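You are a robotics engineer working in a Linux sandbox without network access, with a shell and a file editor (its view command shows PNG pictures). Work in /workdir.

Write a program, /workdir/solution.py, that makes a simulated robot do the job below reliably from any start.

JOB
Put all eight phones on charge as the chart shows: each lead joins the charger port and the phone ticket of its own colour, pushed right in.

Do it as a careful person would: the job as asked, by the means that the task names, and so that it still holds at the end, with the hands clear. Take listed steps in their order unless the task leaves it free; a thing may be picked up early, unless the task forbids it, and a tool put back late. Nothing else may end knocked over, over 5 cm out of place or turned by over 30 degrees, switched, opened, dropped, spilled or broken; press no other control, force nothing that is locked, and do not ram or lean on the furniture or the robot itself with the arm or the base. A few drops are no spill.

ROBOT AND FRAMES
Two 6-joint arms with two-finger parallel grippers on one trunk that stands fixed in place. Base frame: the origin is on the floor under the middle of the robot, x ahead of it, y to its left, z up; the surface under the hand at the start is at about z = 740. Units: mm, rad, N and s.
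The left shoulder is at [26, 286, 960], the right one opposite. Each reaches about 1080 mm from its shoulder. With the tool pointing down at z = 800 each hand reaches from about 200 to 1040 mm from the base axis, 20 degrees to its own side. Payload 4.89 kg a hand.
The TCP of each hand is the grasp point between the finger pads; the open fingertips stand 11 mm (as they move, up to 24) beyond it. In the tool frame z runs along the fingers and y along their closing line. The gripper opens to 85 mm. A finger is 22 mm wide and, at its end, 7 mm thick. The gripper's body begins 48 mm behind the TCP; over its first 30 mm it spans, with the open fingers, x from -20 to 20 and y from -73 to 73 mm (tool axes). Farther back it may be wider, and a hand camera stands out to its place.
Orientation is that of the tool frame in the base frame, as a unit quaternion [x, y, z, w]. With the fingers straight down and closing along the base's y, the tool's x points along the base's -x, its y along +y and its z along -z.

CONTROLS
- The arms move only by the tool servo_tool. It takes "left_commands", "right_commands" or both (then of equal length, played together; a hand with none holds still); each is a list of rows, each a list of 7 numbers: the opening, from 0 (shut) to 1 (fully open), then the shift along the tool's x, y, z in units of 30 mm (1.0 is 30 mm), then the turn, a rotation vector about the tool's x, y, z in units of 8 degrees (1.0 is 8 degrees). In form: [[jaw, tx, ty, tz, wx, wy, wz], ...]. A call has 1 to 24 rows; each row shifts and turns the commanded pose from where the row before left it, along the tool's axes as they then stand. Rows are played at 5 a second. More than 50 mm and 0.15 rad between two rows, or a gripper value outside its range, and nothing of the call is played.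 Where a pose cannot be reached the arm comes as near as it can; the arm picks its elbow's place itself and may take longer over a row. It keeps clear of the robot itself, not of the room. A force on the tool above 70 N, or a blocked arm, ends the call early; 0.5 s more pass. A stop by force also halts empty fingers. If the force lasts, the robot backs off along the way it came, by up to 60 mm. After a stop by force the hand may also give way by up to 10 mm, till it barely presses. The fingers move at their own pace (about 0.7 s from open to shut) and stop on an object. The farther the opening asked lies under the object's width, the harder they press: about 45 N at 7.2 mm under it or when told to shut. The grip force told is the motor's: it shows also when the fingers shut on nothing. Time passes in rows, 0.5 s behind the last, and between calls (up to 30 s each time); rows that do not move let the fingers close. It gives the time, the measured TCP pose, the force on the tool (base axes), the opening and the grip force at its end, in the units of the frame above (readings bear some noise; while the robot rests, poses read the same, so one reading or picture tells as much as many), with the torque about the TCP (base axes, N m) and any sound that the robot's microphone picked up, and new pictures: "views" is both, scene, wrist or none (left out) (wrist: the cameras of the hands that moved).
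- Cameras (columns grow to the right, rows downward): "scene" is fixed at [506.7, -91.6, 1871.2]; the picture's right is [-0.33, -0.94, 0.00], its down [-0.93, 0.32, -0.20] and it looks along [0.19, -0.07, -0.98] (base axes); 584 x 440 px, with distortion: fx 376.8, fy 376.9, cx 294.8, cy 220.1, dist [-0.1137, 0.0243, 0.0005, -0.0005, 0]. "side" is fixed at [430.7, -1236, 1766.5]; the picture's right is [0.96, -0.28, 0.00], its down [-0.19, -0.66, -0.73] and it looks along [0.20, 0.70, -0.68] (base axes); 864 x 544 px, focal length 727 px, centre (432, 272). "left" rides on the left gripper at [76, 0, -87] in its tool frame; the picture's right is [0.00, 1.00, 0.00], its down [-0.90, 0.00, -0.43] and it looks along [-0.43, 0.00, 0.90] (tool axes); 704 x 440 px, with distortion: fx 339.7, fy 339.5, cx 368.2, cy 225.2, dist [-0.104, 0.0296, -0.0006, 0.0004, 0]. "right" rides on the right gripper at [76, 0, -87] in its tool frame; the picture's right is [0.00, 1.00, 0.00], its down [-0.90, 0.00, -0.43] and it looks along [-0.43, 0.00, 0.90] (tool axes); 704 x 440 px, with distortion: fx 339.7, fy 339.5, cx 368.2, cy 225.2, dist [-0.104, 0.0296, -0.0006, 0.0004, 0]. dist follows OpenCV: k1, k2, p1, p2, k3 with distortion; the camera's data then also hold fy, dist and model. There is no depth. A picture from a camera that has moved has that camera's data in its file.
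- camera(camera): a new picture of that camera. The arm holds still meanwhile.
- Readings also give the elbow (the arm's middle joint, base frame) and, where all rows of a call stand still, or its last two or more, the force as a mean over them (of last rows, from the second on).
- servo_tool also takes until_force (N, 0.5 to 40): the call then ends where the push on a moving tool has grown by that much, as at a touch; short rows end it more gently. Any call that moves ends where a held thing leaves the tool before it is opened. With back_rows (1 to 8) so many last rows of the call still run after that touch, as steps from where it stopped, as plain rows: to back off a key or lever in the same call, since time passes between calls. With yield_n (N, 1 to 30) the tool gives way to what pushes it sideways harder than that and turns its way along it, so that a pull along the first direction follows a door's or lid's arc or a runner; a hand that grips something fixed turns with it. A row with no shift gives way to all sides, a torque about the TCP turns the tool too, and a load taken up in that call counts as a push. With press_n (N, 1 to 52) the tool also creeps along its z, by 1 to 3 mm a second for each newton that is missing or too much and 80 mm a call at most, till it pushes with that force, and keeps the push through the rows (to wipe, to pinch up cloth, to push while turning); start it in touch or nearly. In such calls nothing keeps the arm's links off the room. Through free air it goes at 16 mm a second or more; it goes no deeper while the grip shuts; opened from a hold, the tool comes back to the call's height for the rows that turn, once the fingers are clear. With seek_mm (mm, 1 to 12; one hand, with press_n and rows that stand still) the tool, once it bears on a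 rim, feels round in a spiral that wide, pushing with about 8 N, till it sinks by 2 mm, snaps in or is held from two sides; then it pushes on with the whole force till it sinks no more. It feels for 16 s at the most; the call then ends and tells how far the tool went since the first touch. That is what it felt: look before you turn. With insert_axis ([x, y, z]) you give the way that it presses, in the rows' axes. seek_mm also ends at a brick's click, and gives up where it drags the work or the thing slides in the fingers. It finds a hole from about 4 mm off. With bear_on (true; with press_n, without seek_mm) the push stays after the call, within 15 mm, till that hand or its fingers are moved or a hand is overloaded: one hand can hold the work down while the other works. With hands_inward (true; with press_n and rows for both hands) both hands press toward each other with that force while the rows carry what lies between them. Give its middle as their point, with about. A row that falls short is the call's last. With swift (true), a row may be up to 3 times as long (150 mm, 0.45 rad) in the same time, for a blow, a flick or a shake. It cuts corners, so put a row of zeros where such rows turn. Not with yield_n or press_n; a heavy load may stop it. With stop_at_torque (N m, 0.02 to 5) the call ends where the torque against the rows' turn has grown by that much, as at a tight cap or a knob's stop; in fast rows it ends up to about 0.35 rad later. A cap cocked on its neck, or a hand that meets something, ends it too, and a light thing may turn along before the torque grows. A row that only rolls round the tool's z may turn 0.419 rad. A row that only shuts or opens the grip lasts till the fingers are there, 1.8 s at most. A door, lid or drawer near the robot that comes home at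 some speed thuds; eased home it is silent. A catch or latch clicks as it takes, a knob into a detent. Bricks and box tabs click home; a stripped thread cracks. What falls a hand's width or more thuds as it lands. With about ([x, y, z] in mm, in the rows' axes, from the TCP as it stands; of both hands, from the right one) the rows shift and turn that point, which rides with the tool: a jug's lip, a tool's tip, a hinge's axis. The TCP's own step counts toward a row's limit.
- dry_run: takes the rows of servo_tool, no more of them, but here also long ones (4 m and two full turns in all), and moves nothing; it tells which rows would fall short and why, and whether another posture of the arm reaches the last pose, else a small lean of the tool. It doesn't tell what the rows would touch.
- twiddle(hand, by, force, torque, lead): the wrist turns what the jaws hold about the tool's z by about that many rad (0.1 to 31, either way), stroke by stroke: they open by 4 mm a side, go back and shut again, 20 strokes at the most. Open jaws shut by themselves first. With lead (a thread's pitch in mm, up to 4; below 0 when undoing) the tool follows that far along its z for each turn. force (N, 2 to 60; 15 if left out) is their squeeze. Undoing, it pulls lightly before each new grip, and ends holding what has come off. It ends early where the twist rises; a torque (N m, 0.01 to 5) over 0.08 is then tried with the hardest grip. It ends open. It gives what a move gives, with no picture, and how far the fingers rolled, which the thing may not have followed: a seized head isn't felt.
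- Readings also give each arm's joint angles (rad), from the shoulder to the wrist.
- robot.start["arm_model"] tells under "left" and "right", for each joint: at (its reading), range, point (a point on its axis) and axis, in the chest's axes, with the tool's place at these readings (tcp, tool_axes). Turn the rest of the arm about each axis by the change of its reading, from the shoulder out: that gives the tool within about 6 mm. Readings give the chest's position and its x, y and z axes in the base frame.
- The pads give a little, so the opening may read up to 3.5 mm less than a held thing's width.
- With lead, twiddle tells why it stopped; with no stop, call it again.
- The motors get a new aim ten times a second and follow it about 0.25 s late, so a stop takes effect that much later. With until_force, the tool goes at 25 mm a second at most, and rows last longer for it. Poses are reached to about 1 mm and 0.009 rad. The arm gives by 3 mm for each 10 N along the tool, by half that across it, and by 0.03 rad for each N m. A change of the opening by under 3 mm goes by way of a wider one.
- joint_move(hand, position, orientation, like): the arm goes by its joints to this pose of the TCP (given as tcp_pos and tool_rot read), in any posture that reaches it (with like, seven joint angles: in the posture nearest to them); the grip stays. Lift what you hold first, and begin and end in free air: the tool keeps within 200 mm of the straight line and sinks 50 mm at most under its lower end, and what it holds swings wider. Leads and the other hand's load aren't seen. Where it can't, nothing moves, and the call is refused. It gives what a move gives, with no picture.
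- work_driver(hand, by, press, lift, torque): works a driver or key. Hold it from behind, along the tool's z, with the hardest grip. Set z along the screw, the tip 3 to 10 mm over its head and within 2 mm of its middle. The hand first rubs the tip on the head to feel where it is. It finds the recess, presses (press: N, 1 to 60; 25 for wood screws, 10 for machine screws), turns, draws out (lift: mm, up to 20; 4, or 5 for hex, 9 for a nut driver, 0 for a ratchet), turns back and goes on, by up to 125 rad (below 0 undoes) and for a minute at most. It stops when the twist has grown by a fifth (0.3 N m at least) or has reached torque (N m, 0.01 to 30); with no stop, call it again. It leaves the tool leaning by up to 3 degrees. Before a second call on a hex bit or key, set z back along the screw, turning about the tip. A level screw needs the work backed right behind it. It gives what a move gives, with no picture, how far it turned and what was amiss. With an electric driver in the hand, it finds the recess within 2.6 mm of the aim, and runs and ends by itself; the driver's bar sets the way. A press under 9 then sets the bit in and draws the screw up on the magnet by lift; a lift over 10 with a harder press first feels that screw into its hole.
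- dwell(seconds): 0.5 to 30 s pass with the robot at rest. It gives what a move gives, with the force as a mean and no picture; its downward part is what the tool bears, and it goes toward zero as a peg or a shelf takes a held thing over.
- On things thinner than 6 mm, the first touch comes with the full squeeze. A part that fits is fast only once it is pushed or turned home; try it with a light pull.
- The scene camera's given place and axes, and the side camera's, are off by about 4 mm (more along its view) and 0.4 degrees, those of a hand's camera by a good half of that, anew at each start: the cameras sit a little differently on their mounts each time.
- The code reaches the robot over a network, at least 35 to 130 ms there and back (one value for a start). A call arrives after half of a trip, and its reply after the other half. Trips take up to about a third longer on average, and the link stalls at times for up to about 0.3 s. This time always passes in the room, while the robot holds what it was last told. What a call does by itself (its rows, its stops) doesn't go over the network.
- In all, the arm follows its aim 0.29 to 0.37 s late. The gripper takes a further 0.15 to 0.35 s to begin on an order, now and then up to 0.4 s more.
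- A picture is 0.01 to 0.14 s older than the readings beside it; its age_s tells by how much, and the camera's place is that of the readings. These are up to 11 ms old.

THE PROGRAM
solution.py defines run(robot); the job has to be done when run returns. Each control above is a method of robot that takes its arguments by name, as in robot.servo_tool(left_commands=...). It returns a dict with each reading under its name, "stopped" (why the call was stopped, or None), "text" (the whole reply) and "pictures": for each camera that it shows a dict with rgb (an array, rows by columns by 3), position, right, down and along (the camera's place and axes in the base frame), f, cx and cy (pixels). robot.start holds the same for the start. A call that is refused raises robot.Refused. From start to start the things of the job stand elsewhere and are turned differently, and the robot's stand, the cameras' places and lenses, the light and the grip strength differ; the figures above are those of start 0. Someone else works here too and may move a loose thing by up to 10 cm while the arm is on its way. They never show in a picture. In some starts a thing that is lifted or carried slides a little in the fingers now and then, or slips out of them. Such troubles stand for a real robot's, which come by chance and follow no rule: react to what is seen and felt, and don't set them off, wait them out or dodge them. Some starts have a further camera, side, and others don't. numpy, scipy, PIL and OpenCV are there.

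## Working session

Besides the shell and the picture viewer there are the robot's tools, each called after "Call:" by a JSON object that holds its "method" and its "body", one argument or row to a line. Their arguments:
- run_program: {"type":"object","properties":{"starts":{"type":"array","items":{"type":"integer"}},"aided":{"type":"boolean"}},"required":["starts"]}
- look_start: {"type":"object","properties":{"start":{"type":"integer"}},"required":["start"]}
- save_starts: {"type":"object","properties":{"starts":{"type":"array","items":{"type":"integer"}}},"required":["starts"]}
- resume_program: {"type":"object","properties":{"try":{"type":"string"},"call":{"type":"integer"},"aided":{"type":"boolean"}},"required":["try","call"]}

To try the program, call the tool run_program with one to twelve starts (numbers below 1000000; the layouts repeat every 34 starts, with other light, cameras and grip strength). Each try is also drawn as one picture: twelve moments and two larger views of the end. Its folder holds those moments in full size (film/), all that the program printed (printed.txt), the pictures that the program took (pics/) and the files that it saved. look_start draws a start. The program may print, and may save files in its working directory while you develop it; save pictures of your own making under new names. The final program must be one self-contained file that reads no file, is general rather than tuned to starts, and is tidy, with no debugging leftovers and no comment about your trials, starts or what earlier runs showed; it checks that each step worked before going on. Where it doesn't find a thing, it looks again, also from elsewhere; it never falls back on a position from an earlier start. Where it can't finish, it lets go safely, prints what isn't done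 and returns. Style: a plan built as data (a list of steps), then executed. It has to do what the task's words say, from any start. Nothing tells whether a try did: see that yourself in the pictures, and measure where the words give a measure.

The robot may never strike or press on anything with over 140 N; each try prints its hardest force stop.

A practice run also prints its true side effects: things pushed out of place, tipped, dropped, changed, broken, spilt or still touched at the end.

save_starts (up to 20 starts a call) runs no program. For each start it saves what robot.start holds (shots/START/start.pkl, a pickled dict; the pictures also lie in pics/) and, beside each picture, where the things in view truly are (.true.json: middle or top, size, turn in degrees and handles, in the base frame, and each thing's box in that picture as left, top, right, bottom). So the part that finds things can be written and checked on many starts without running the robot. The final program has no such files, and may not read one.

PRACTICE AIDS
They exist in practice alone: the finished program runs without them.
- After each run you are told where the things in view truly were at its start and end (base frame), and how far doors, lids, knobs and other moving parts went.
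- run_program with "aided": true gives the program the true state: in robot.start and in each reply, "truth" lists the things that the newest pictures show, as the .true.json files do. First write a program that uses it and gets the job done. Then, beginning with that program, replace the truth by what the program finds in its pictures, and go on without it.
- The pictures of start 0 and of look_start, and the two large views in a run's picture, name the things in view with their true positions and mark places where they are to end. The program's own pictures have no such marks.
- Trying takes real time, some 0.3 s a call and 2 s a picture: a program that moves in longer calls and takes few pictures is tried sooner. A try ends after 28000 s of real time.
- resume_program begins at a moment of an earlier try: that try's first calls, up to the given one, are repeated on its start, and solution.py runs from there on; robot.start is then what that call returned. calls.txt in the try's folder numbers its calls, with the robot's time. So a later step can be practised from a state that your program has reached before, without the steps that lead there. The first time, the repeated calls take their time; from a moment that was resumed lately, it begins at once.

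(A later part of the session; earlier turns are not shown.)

Call:
{"method": "run_program", "body": {
  "starts": [238,240,242,244,245,246,247,253,255,256,258,264]
}}

```text
start 238: the program ran to its end; ended at 1209 s after 641 calls; force stops 0; side effects: none; picture: runs/029_start238/film.png
truly, at the start (base frame, mm): orange lead middle [769.0, -44.0, 779.0]; orange usb plug middle [799.0, 29.0, 744.0], turned -23.0 degrees; orange phone plug middle [832.0, 15.0, 743.0], turned -23.0 degrees; red lead middle [598.0, 37.0, 742.0]; red usb plug middle [598.0, 138.0, 744.0], turned -11.0 degrees; red phone plug middle [634.0, 134.0, 744.0], turned -11.0 degrees; yellow lead middle [710.0, -320.0, 742.0]; yellow usb plug middle [697.0, -420.0, 744.0], turned -176.0 degrees; yellow phone plug middle [733.0, -417.0, 743.0], turned -175.0 degrees; blue lead middle [709.0, 116.0, 742.0]; blue usb plug middle [677.0, 212.0, 744.0], turned 8.0 degrees; blue phone plug middle [712.0, 217.0, 743.0], turned 8.0 degrees; green lead middle [742.0, -607.0, 742.0]; green usb plug middle [775.0, -703.0, 744.0], turned -151.0 degrees; green phone plug middle [807.0, -688.0, 744.0], turned -151.0 degrees; pink lead middle [619.0, -240.0, 742.0]
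truly, at the end (base frame, mm): orange lead middle [749.0, -28.0, 775.0]; orange usb plug middle [769.0, -117.0, 770.0], turned -90.0 degrees; orange phone plug middle [849.0, 38.0, 811.0], turned 90.0 degrees; red lead middle [741.0, -89.0, 772.0]; red usb plug middle [768.0, -73.0, 771.0], turned -90.0 degrees; red phone plug middle [851.0, -36.0, 814.0], turned -90.0 degrees; yellow lead middle [727.0, -107.0, 770.0]; yellow usb plug middle [768.0, -163.0, 770.0], turned -90.0 degrees; yellow phone plug middle [849.0, -111.0, 810.0], turned -90.0 degrees; blue lead middle [747.0, -187.0, 771.0]; blue usb plug middle [768.0, -253.0, 770.0], turned -90.0 degrees; blue phone plug middle [849.0, -199.0, 810.0], turned -90.0 degrees; green lead middle [743.0, -276.0, 774.0]; green usb plug middle [768.0, -208.0, 770.0], turned -90.0 degrees; green phone plug middle [851.0, -274.0, 814.0], turned -90.0 degrees; pink lead middle [748.0, -310.0, 766.0]
plug_in green charger: the right hand was stopped in row 8 (right hand): the held thing left the tool; the commanded pose is now the measured one
plug_in orange charger: the right hand was stopped in row 8 (right hand): the held thing left the tool; the commanded pose is now the measured one
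plug_in orange charger: the fingers shut on nothing
plug_in orange charger: there is no room to grip the plug
free_lead orange: the fingers missed the cable
plug_in orange charger: there is no room to grip the plug
free_lead orange: the fingers missed the cable
All eight phones are on charge.
troubles 7 real 2270 cpu 258

start 240: the program ran to its end; ended at 1015 s after 517 calls; force stops 0; side effects: none; picture: runs/029_start240/film.png
truly, at the start (base frame, mm): orange lead middle [763.0, -213.0, 742.0]; orange usb plug middle [736.0, -116.0, 744.0], turned 5.0 degrees; orange phone plug middle [772.0, -113.0, 743.0], turned 5.0 degrees; red lead middle [766.0, -10.0, 743.0]; red usb plug middle [754.0, 90.0, 745.0], turned -4.0 degrees; red phone plug middle [791.0, 92.0, 744.0], turned -4.0 degrees; yellow lead middle [717.0, -315.0, 742.0]; yellow usb plug middle [712.0, -417.0, 744.0], turned -172.0 degrees; yellow phone plug middle [747.0, -411.0, 743.0], turned -172.0 degrees; blue lead middle [759.0, 110.0, 742.0]; blue usb plug middle [735.0, 209.0, 744.0], turned 4.0 degrees; blue phone plug middle [771.0, 211.0, 743.0], turned 4.0 degrees; green lead middle [816.0, -487.0, 742.0]; green usb plug middle [830.0, -573.0, 744.0], turned 174.0 degrees; green phone plug middle [865.0, -579.0, 744.0], turned 174.0 degrees; pink lead middle [646.0, -426.0, 742.0]
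truly, at the end (base frame, mm): orange lead middle [788.0, -72.0, 780.0]; orange usb plug middle [818.0, -168.0, 771.0], turned -87.0 degrees; orange phone plug middle [899.0, -11.0, 811.0], turned -90.0 degrees; red lead middle [801.0, -142.0, 769.0]; red usb plug middle [819.0, -122.0, 770.0], turned -90.0 degrees; red phone plug middle [901.0, -86.0, 814.0], turned -90.0 degrees; yellow lead middle [778.0, -155.0, 770.0]; yellow usb plug middle [818.0, -213.0, 771.0], turned -90.0 degrees; yellow phone plug middle [899.0, -161.0, 811.0], turned -90.0 degrees; blue lead middle [798.0, -239.0, 768.0]; blue usb plug middle [818.0, -303.0, 770.0], turned -90.0 degrees; blue phone plug middle [899.0, -249.0, 810.0], turned -90.0 degrees; green lead middle [792.0, -324.0, 770.0]; green usb plug middle [818.0, -258.0, 770.0], turned -90.0 degrees; green phone plug middle [901.0, -324.0, 814.0], turned -90.0 degrees; pink lead middle [794.0, -350.0, 779.0]
plug_in red charger: other leads crowd the plug
All eight phones are on charge.
troubles 1 real 1918 cpu 198

start 242: the program ran to its end; ended at 1402 s after 654 calls; force stops 0; side effects: none; picture: runs/029_start242/film.png
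truly, at the start (base frame, mm): orange lead middle [743.0, -206.0, 742.0]; orange usb plug middle [695.0, -121.0, 744.0], turned 27.0 degrees; orange phone plug middle [727.0, -105.0, 743.0], turned 27.0 degrees; red lead middle [663.0, 69.0, 742.0]; red usb plug middle [686.0, 168.0, 744.0], turned -24.0 degrees; red phone plug middle [720.0, 156.0, 744.0], turned -24.0 degrees; yellow lead middle [720.0, -290.0, 742.0]; yellow usb plug middle [705.0, -376.0, 744.0], turned 156.0 degrees; yellow phone plug middle [738.0, -390.0, 743.0], turned 156.0 degrees; blue lead middle [512.0, 45.0, 742.0]; blue usb plug middle [537.0, 143.0, 744.0], turned -25.0 degrees; blue phone plug middle [569.0, 128.0, 743.0], turned -25.0 degrees; green lead middle [816.0, -612.0, 742.0]; green usb plug middle [773.0, -704.0, 744.0], turned 165.0 degrees; green phone plug middle [807.0, -715.0, 744.0], turned 165.0 degrees; pink lead middle [604.0, -313.0, 742.0]
truly, at the end (base frame, mm): orange lead middle [740.0, -21.0, 773.0]; orange usb plug middle [769.0, -117.0, 770.0], turned -90.0 degrees; orange phone plug middle [849.0, 38.0, 810.0], turned -90.0 degrees; red lead middle [742.0, -90.0, 772.0]; red usb plug middle [768.0, -73.0, 770.0], turned -90.0 degrees; red phone plug middle [851.0, -36.0, 814.0], turned -90.0 degrees; yellow lead middle [721.0, -128.0, 770.0]; yellow usb plug middle [768.0, -163.0, 770.0], turned -90.0 degrees; yellow phone plug middle [849.0, -111.0, 810.0], turned -90.0 degrees; blue lead middle [743.0, -188.0, 774.0]; blue usb plug middle [768.0, -253.0, 770.0], turned -90.0 degrees; blue phone plug middle [849.0, -199.0, 810.0], turned -90.0 degrees; green lead middle [751.0, -275.0, 768.0]; green usb plug middle [768.0, -208.0, 770.0], turned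 -89.0 degrees; green phone plug middle [851.0, -274.0, 813.0], turned -90.0 degrees; pink lead middle [737.0, -316.0, 768.0]
All eight phones are on charge.
troubles 0 real 2631 cpu 444

start 244: the program ran to its end; ended at 1413 s after 684 calls; force stops 0; side effects: none; picture: runs/029_start244/film.png
truly, at the start (base frame, mm): orange lead middle [638.0, -104.0, 742.0]; orange usb plug middle [626.0, -4.0, 744.0], turned -4.0 degrees; orange phone plug middle [662.0, -6.0, 743.0], turned -4.0 degrees; red lead middle [659.0, 110.0, 742.0]; red usb plug middle [622.0, 205.0, 744.0], turned 11.0 degrees; red phone plug middle [657.0, 214.0, 744.0], turned 11.0 degrees; yellow lead middle [766.0, -314.0, 772.0]; yellow usb plug middle [723.0, -394.0, 744.0], turned 167.0 degrees; yellow phone plug middle [759.0, -402.0, 744.0], turned 167.0 degrees; blue lead middle [519.0, 137.0, 742.0]; blue usb plug middle [536.0, 236.0, 744.0], turned -20.0 degrees; blue phone plug middle [570.0, 224.0, 743.0], turned -20.0 degrees; green lead middle [608.0, -366.0, 742.0]; green usb plug middle [642.0, -462.0, 744.0], turned -150.0 degrees; green phone plug middle [674.0, -446.0, 744.0], turned -150.0 degrees; pink lead middle [552.0, -181.0, 743.0]
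truly, at the end (base frame, mm): orange lead middle [686.0, 79.0, 783.0]; orange usb plug middle [718.0, -18.0, 771.0], turned -90.0 degrees; orange phone plug middle [799.0, 138.0, 811.0], turned -90.0 degrees; red lead middle [702.0, 7.0, 768.0]; red usb plug middle [719.0, 28.0, 770.0], turned -90.0 degrees; red phone plug middle [801.0, 64.0, 813.0], turned -90.0 degrees; yellow lead middle [676.0, -6.0, 775.0]; yellow usb plug middle [719.0, -63.0, 770.0], turned -90.0 degrees; yellow phone plug middle [799.0, -12.0, 810.0], turned -90.0 degrees; blue lead middle [690.0, -89.0, 781.0]; blue usb plug middle [718.0, -153.0, 770.0], turned -90.0 degrees; blue phone plug middle [799.0, -100.0, 810.0], turned -90.0 degrees; green lead middle [702.0, -175.0, 768.0]; green usb plug middle [718.0, -108.0, 770.0], turned -90.0 degrees; green phone plug middle [801.0, -175.0, 813.0], turned -90.0 degrees; pink lead middle [688.0, -218.0, 768.0]
set_aside purple charger: something is in the fingers' way
set_aside purple charger: something is in the fingers' way
plug_in orange charger: the plug slid in the fingers
plug_in yellow phone: the right hand was stopped in row 1 (right hand): the held thing left the tool; the commanded pose is now the measured one
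plug_in purple charger: something is in the fingers' way
All eight phones are on charge.
troubles 5 real 2574 cpu 336

start 245: the program ran to its end; ended at 982 s after 492 calls; force stops 0; side effects: none; picture: runs/029_start245/film.png
truly, at the start (base frame, mm): orange lead middle [710.0, -139.0, 742.0]; orange usb plug middle [669.0, -46.0, 744.0], turned 14.0 degrees; orange phone plug middle [704.0, -38.0, 743.0], turned 14.0 degrees; red lead middle [673.0, 131.0, 742.0]; red usb plug middle [649.0, 230.0, 744.0], turned 3.0 degrees; red phone plug middle [685.0, 234.0, 744.0], turned 3.0 degrees; yellow lead middle [692.0, -313.0, 742.0]; yellow usb plug middle [711.0, -412.0, 744.0], turned -159.0 degrees; yellow phone plug middle [744.0, -399.0, 743.0], turned -159.0 degrees; blue lead middle [559.0, 66.0, 742.0]; blue usb plug middle [558.0, 167.0, 744.0], turned -10.0 degrees; blue phone plug middle [593.0, 161.0, 743.0], turned -10.0 degrees; green lead middle [692.0, -491.0, 742.0]; green usb plug middle [732.0, -585.0, 744.0], turned -147.0 degrees; green phone plug middle [763.0, -567.0, 744.0], turned -147.0 degrees; pink lead middle [548.0, -300.0, 742.0]
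truly, at the end (base frame, mm): orange lead middle [737.0, -21.0, 780.0]; orange usb plug middle [768.0, -118.0, 770.0], turned -90.0 degrees; orange phone plug middle [849.0, 39.0, 810.0], turned -90.0 degrees; red lead middle [746.0, -87.0, 769.0]; red usb plug middle [769.0, -72.0, 770.0], turned -90.0 degrees; red phone plug middle [851.0, -36.0, 813.0], turned -90.0 degrees; yellow lead middle [728.0, -105.0, 771.0]; yellow usb plug middle [769.0, -162.0, 770.0], turned -90.0 degrees; yellow phone plug middle [849.0, -111.0, 810.0], turned -90.0 degrees; blue lead middle [742.0, -186.0, 779.0]; blue usb plug middle [768.0, -252.0, 770.0], turned -90.0 degrees; blue phone plug middle [849.0, -199.0, 811.0], turned -90.0 degrees; green lead middle [741.0, -274.0, 774.0]; green usb plug middle [768.0, -208.0, 770.0], turned -90.0 degrees; green phone plug middle [851.0, -274.0, 813.0], turned -90.0 degrees; pink lead middle [746.0, -305.0, 770.0]
plug_in green charger: the right hand was stopped in row 8 (right hand): the held thing left the tool; the commanded pose is now the measured one
All eight phones are on charge.
troubles 1 real 1929 cpu 186

start 246: the program ran to its end; ended at 1030 s after 534 calls; force stops 0; side effects: none; picture: runs/029_start246/film.png
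truly, at the start (base frame, mm): orange lead middle [781.0, -112.0, 742.0]; orange usb plug middle [723.0, -29.0, 744.0], turned 25.0 degrees; orange phone plug middle [756.0, -14.0, 743.0], turned 25.0 degrees; red lead middle [782.0, 169.0, 742.0]; red usb plug middle [825.0, 261.0, 744.0], turned -36.0 degrees; red phone plug middle [856.0, 242.0, 744.0], turned -36.0 degrees; yellow lead middle [790.0, -278.0, 742.0]; yellow usb plug middle [778.0, -378.0, 744.0], turned -176.0 degrees; yellow phone plug middle [814.0, -376.0, 743.0], turned -176.0 degrees; blue lead middle [670.0, 73.0, 742.0]; blue usb plug middle [597.0, 143.0, 744.0], turned 36.0 degrees; blue phone plug middle [626.0, 164.0, 743.0], turned 36.0 degrees; green lead middle [792.0, -489.0, 742.0]; green usb plug middle [788.0, -591.0, 744.0], turned -172.0 degrees; green phone plug middle [824.0, -588.0, 744.0], turned -172.0 degrees; pink lead middle [691.0, -235.0, 742.0]
truly, at the end (base frame, mm): orange lead middle [786.0, 79.0, 780.0]; orange usb plug middle [819.0, -18.0, 770.0], turned -90.0 degrees; orange phone plug middle [899.0, 139.0, 810.0], turned -90.0 degrees; red lead middle [794.0, 11.0, 769.0]; red usb plug middle [819.0, 27.0, 770.0], turned -90.0 degrees; red phone plug middle [901.0, 63.0, 813.0], turned -90.0 degrees; yellow lead middle [778.0, -5.0, 770.0]; yellow usb plug middle [819.0, -62.0, 770.0], turned -90.0 degrees; yellow phone plug middle [899.0, -11.0, 810.0], turned -90.0 degrees; blue lead middle [796.0, -89.0, 769.0]; blue usb plug middle [818.0, -152.0, 770.0], turned -90.0 degrees; blue phone plug middle [899.0, -99.0, 810.0], turned -90.0 degrees; green lead middle [791.0, -176.0, 781.0]; green usb plug middle [819.0, -107.0, 770.0], turned -90.0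 degrees; green phone plug middle [901.0, -174.0, 814.0], turned -90.0 degrees; pink lead middle [797.0, -210.0, 766.0]
plug_in yellow charger: something is in the fingers' way
All eight phones are on charge.
troubles 1 real 1939 cpu 188

start 247: the program ran to its end; ended at 1007 s after 514 calls; force stops 0; side effects: none; picture: runs/029_start247/film.png
truly, at the start (base frame, mm): orange lead middle [601.0, -252.0, 743.0]; orange usb plug middle [634.0, -156.0, 744.0], turned -28.0 degrees; orange phone plug middle [666.0, -175.0, 743.0], turned -26.0 degrees; red lead middle [722.0, 100.0, 742.0]; red usb plug middle [674.0, 190.0, 744.0], turned 17.0 degrees; red phone plug middle [708.0, 203.0, 744.0], turned 17.0 degrees; yellow lead middle [572.0, -301.0, 743.0]; yellow usb plug middle [583.0, -401.0, 744.0], turned -163.0 degrees; yellow phone plug middle [619.0, -390.0, 744.0], turned -166.0 degrees; blue lead middle [618.0, 44.0, 742.0]; blue usb plug middle [592.0, 142.0, 744.0], turned 5.0 degrees; blue phone plug middle [627.0, 145.0, 743.0], turned 5.0 degrees; green lead middle [718.0, -559.0, 742.0]; green usb plug middle [653.0, -637.0, 744.0], turned 150.0 degrees; green phone plug middle [683.0, -657.0, 744.0], turned 150.0 degrees; pink lead middle [599.0, -409.0, 745.0]
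truly, at the end (base frame, mm): orange lead middle [687.0, -71.0, 780.0]; orange usb plug middle [718.0, -168.0, 771.0], turned -90.0 degrees; orange phone plug middle [799.0, -11.0, 810.0], turned -90.0 degrees; red lead middle [689.0, -137.0, 772.0]; red usb plug middle [719.0, -122.0, 770.0], turned -90.0 degrees; red phone plug middle [801.0, -87.0, 813.0], turned -89.0 degrees; yellow lead middle [680.0, -153.0, 767.0]; yellow usb plug middle [718.0, -212.0, 770.0], turned -90.0 degrees; yellow phone plug middle [799.0, -161.0, 810.0], turned -90.0 degrees; blue lead middle [692.0, -237.0, 780.0]; blue usb plug middle [718.0, -302.0, 770.0], turned -90.0 degrees; blue phone plug middle [799.0, -249.0, 810.0], turned -90.0 degrees; green lead middle [704.0, -324.0, 772.0]; green usb plug middle [718.0, -257.0, 770.0], turned -90.0 degrees; green phone plug middle [801.0, -324.0, 814.0], turned -90.0 degrees; pink lead middle [684.0, -367.0, 768.0]
All eight phones are on charge.
troubles 0 real 2081 cpu 243

start 253: the program ran to its end; ended at 1171 s after 582 calls; force stops 0; side effects: none; picture: runs/029_start253/film.png
truly, at the start (base frame, mm): orange lead middle [735.0, -221.0, 745.0]; orange usb plug middle [762.0, -123.0, 744.0], turned -25.0 degrees; orange phone plug middle [796.0, -141.0, 744.0], turned -27.0 degrees; red lead middle [759.0, 1.0, 744.0]; red usb plug middle [766.0, 59.0, 744.0], turned 28.0 degrees; red phone plug middle [796.0, 79.0, 744.0], turned 28.0 degrees; yellow lead middle [739.0, -276.0, 743.0]; yellow usb plug middle [719.0, -376.0, 744.0], turned 178.0 degrees; yellow phone plug middle [756.0, -376.0, 743.0], turned 179.0 degrees; blue lead middle [723.0, 78.0, 743.0]; blue usb plug middle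 [704.0, 177.0, 744.0], turned 0.0 degrees; blue phone plug middle [740.0, 177.0, 743.0], turned 0.0 degrees; green lead middle [817.0, -569.0, 742.0]; green usb plug middle [847.0, -667.0, 744.0], turned -153.0 degrees; green phone plug middle [880.0, -652.0, 744.0], turned -153.0 degrees; pink lead middle [693.0, -290.0, 745.0]
truly, at the end (base frame, mm): orange lead middle [789.0, -69.0, 774.0]; orange usb plug middle [819.0, -167.0, 770.0], turned -90.0 degrees; orange phone plug middle [899.0, -11.0, 810.0], turned -90.0 degrees; red lead middle [797.0, -74.0, 772.0]; red usb plug middle [819.0, -122.0, 770.0], turned -90.0 degrees; red phone plug middle [901.0, -86.0, 814.0], turned -90.0 degrees; yellow lead middle [776.0, -160.0, 769.0]; yellow usb plug middle [819.0, -213.0, 770.0], turned -90.0 degrees; yellow phone plug middle [899.0, -161.0, 810.0], turned -90.0 degrees; blue lead middle [793.0, -238.0, 773.0]; blue usb plug middle [819.0, -303.0, 770.0], turned -90.0 degrees; blue phone plug middle [899.0, -249.0, 810.0], turned -90.0 degrees; green lead middle [794.0, -326.0, 773.0]; green usb plug middle [819.0, -258.0, 770.0], turned -90.0 degrees; green phone plug middle [901.0, -324.0, 813.0], turned -90.0 degrees; pink lead middle [783.0, -424.0, 767.0]
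plug_in red charger: the blue lead lies where its loop will be
plug_in yellow charger: other leads crowd the plug
plug_in purple phone: something is in the fingers' way
All eight phones are on charge.
troubles 3 real 2246 cpu 244

start 255: the program ran to its end; ended at 772 s after 423 calls; force stops 0; side effects: none; picture: runs/029_start255/film.png
truly, at the start (base frame, mm): orange lead middle [710.0, -130.0, 742.0]; orange usb plug middle [660.0, -42.0, 744.0], turned 19.0 degrees; orange phone plug middle [695.0, -31.0, 743.0], turned 19.0 degrees; red lead middle [805.0, 157.0, 742.0]; red usb plug middle [737.0, 233.0, 744.0], turned 31.0 degrees; red phone plug middle [767.0, 254.0, 744.0], turned 31.0 degrees; yellow lead middle [741.0, -186.0, 749.0]; yellow usb plug middle [686.0, -264.0, 744.0], turned 143.0 degrees; yellow phone plug middle [715.0, -285.0, 744.0], turned 143.0 degrees; blue lead middle [649.0, 188.0, 742.0]; blue usb plug middle [631.0, 287.0, 744.0], turned 0.0 degrees; blue phone plug middle [667.0, 287.0, 743.0], turned 0.0 degrees; green lead middle [721.0, -366.0, 742.0]; green usb plug middle [746.0, -465.0, 744.0], turned -156.0 degrees; green phone plug middle [780.0, -452.0, 744.0], turned -156.0 degrees; pink lead middle [538.0, -162.0, 744.0]
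truly, at the end (base frame, mm): orange lead middle [736.0, 29.0, 781.0]; orange usb plug middle [769.0, -68.0, 770.0], turned -90.0 degrees; orange phone plug middle [849.0, 89.0, 811.0], turned -90.0 degrees; red lead middle [738.0, -35.0, 771.0]; red usb plug middle [768.0, -23.0, 770.0], turned -90.0 degrees; red phone plug middle [851.0, 13.0, 813.0], turned -90.0 degrees; yellow lead middle [727.0, -57.0, 767.0]; yellow usb plug middle [768.0, -113.0, 770.0], turned -90.0 degrees; yellow phone plug middle [849.0, -61.0, 810.0], turned -90.0 degrees; blue lead middle [740.0, -138.0, 781.0]; blue usb plug middle [768.0, -202.0, 770.0], turned -90.0 degrees; blue phone plug middle [849.0, -149.0, 810.0], turned -90.0 degrees; green lead middle [756.0, -225.0, 767.0]; green usb plug middle [768.0, -158.0, 770.0], turned -90.0 degrees; green phone plug middle [851.0, -224.0, 813.0], turned -90.0 degrees; pink lead middle [739.0, -267.0, 766.0]
All eight phones are on charge.
troubles 0 real 1589 cpu 135

start 256: the program ran to its end; ended at 1388 s after 631 calls; force stops 0; side effects: none; picture: runs/029_start256/film.png
truly, at the start (base frame, mm): orange lead middle [773.0, -14.0, 742.0]; orange usb plug middle [770.0, 87.0, 744.0], turned -9.0 degrees; orange phone plug middle [806.0, 81.0, 743.0], turned -9.0 degrees; red lead middle [719.0, 102.0, 742.0]; red usb plug middle [764.0, 193.0, 744.0], turned -36.0 degrees; red phone plug middle [794.0, 174.0, 744.0], turned -36.0 degrees; yellow lead middle [714.0, -175.0, 744.0]; yellow usb plug middle [755.0, -269.0, 745.0], turned -147.0 degrees; yellow phone plug middle [785.0, -245.0, 743.0], turned -147.0 degrees; blue lead middle [682.0, 205.0, 742.0]; blue usb plug middle [662.0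, 305.0, 744.0], turned 1.0 degrees; blue phone plug middle [698.0, 305.0, 743.0], turned 1.0 degrees; green lead middle [696.0, -394.0, 744.0]; green usb plug middle [731.0, -487.0, 744.0], turned -148.0 degrees; green phone plug middle [765.0, -475.0, 744.0], turned -150.0 degrees; pink lead middle [684.0, -170.0, 744.0]
truly, at the end (base frame, mm): orange lead middle [787.0, 80.0, 780.0]; orange usb plug middle [819.0, -17.0, 770.0], turned -90.0 degrees; orange phone plug middle [899.0, 139.0, 810.0], turned -90.0 degrees; red lead middle [799.0, 10.0, 767.0]; red usb plug middle [819.0, 27.0, 770.0], turned -90.0 degrees; red phone plug middle [901.0, 63.0, 813.0], turned -90.0 degrees; yellow lead middle [790.0, 3.0, 784.0]; yellow usb plug middle [819.0, -62.0, 770.0], turned 90.0 degrees; yellow phone plug middle [898.0, -11.0, 810.0], turned 90.0 degrees; blue lead middle [793.0, -89.0, 774.0]; blue usb plug middle [818.0, -153.0, 771.0], turned -90.0 degrees; blue phone plug middle [899.0, -99.0, 810.0], turned -90.0 degrees; green lead middle [804.0, -175.0, 768.0]; green usb plug middle [818.0, -107.0, 770.0], turned -90.0 degrees; green phone plug middle [901.0, -174.0, 813.0], turned -90.0 degrees; pink lead middle [787.0, -216.0, 767.0]
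set_aside purple charger: something is in the fingers' way
set_aside purple charger: something is in the fingers' way
All eight phones are on charge.
troubles 2 real 2541 cpu 350

start 258: the program ran to its end; ended at 1167 s after 579 calls; force stops 0; side effects: none; picture: runs/029_start258/film.png
truly, at the start (base frame, mm): orange lead middle [708.0, -193.0, 742.0]; orange usb plug middle [647.0, -112.0, 744.0], turned 27.0 degrees; orange phone plug middle [679.0, -96.0, 743.0], turned 27.0 degrees; red lead middle [628.0, -4.0, 742.0]; red usb plug middle [602.0, 94.0, 744.0], turned 4.0 degrees; red phone plug middle [638.0, 99.0, 744.0], turned 4.0 degrees; yellow lead middle [641.0, -208.0, 743.0]; yellow usb plug middle [664.0, -307.0, 744.0], turned -158.0 degrees; yellow phone plug middle [694.0, -293.0, 744.0], turned -157.0 degrees; blue lead middle [658.0, 106.0, 743.0]; blue usb plug middle [692.0, 201.0, 744.0], turned -33.0 degrees; blue phone plug middle [722.0, 181.0, 743.0], turned -33.0 degrees; green lead middle [716.0, -508.0, 742.0]; green usb plug middle [678.0, -602.0, 744.0], turned 168.0 degrees; green phone plug middle [712.0, -612.0, 744.0], turned 168.0 degrees; pink lead middle [557.0, -261.0, 742.0]
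truly, at the end (base frame, mm): orange lead middle [741.0, -20.0, 773.0]; orange usb plug middle [769.0, -117.0, 770.0], turned -90.0 degrees; orange phone plug middle [849.0, 39.0, 810.0], turned -90.0 degrees; red lead middle [746.0, -96.0, 778.0]; red usb plug middle [769.0, -73.0, 770.0], turned -90.0 degrees; red phone plug middle [851.0, -36.0, 814.0], turned -90.0 degrees; yellow lead middle [728.0, -108.0, 768.0]; yellow usb plug middle [768.0, -162.0, 771.0], turned -90.0 degrees; yellow phone plug middle [849.0, -111.0, 810.0], turned -90.0 degrees; blue lead middle [744.0, -191.0, 773.0]; blue usb plug middle [769.0, -253.0, 770.0], turned -90.0 degrees; blue phone plug middle [849.0, -199.0, 810.0], turned -90.0 degrees; green lead middle [744.0, -276.0, 775.0]; green usb plug middle [768.0, -207.0, 770.0], turned -90.0 degrees; green phone plug middle [851.0, -274.0, 813.0], turned -90.0 degrees; pink lead middle [745.0, -304.0, 769.0]
set_aside purple charger: other leads crowd the plug
plug_in red charger: other leads crowd the plug
plug_in purple charger: the fingers shut on nothing
All eight phones are on charge.
troubles 3 real 2225 cpu 244

start 264: the program ran to its end; ended at 2117 s after 952 calls; force stops 0; side effects: none; picture: runs/029_start264/film.png
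truly, at the start (base frame, mm): orange lead middle [737.0, -100.0, 742.0]; orange usb plug middle [723.0, 0.0, 744.0], turned -2.0 degrees; orange phone plug middle [759.0, -2.0, 743.0], turned -2.0 degrees; red lead middle [742.0, 75.0, 742.0]; red usb plug middle [767.0, 168.0, 744.0], turned -15.0 degrees; red phone plug middle [802.0, 162.0, 744.0], turned -15.0 degrees; yellow lead middle [729.0, -257.0, 743.0]; yellow usb plug middle [771.0, -351.0, 744.0], turned -148.0 degrees; yellow phone plug middle [798.0, -328.0, 743.0], turned -146.0 degrees; blue lead middle [635.0, 171.0, 742.0]; blue usb plug middle [647.0, 272.0, 744.0], turned -17.0 degrees; blue phone plug middle [681.0, 261.0, 743.0], turned -17.0 degrees; green lead middle [698.0, -515.0, 744.0]; green usb plug middle [745.0, -605.0, 744.0], turned -142.0 degrees; green phone plug middle [775.0, -585.0, 744.0], turned -142.0 degrees; pink lead middle [663.0, -215.0, 743.0]
truly, at the end (base frame, mm): orange lead middle [786.0, 79.0, 782.0]; orange usb plug middle [818.0, -18.0, 771.0], turned -91.0 degrees; orange phone plug middle [899.0, 139.0, 811.0], turned -90.0 degrees; red lead middle [794.0, 85.0, 778.0]; red usb plug middle [819.0, 27.0, 770.0], turned -90.0 degrees; red phone plug middle [901.0, 63.0, 814.0], turned -90.0 degrees; yellow lead middle [779.0, -4.0, 769.0]; yellow usb plug middle [819.0, -62.0, 770.0], turned -90.0 degrees; yellow phone plug middle [899.0, -11.0, 810.0], turned -90.0 degrees; blue lead middle [778.0, -101.0, 767.0]; blue usb plug middle [819.0, -153.0, 770.0], turned -90.0 degrees; blue phone plug middle [899.0, -99.0, 811.0], turned -90.0 degrees; green lead middle [799.0, -175.0, 769.0]; green usb plug middle [818.0, -107.0, 770.0], turned -90.0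 degrees; green phone plug middle [901.0, -174.0, 814.0], turned -90.0 degrees; pink lead middle [706.0, -240.0, 743.0]
plug_in pink charger: something is in the fingers' way
free_lead pink: the fingers missed the cable
plug_in pink charger: something is in the fingers' way
free_lead pink: the fingers missed the cable
plug_in pink charger: something is in the fingers' way
plug_in pink charger: something is in the fingers' way
free_lead pink: something is in the fingers' way
plug_in pink charger: something is in the fingers' way
plug_in green charger: the pink lead lies where its loop will be
plug_in blue charger: the pink lead lies where its loop will be
plug_in blue charger: the pink lead lies where its loop will be
plug_in purple charger: the pink lead lies where its loop will be
plug_in green charger: the pink lead lies where its loop will be
plug_in purple charger: the pink lead lies where its loop will be
plug_in white charger: the pink lead lies where its loop will be
plug_in white charger: the pink lead lies where its loop will be
Not plugged in: pink at the charger, pink at the phone
troubles 16 real 3534 cpu 572
```

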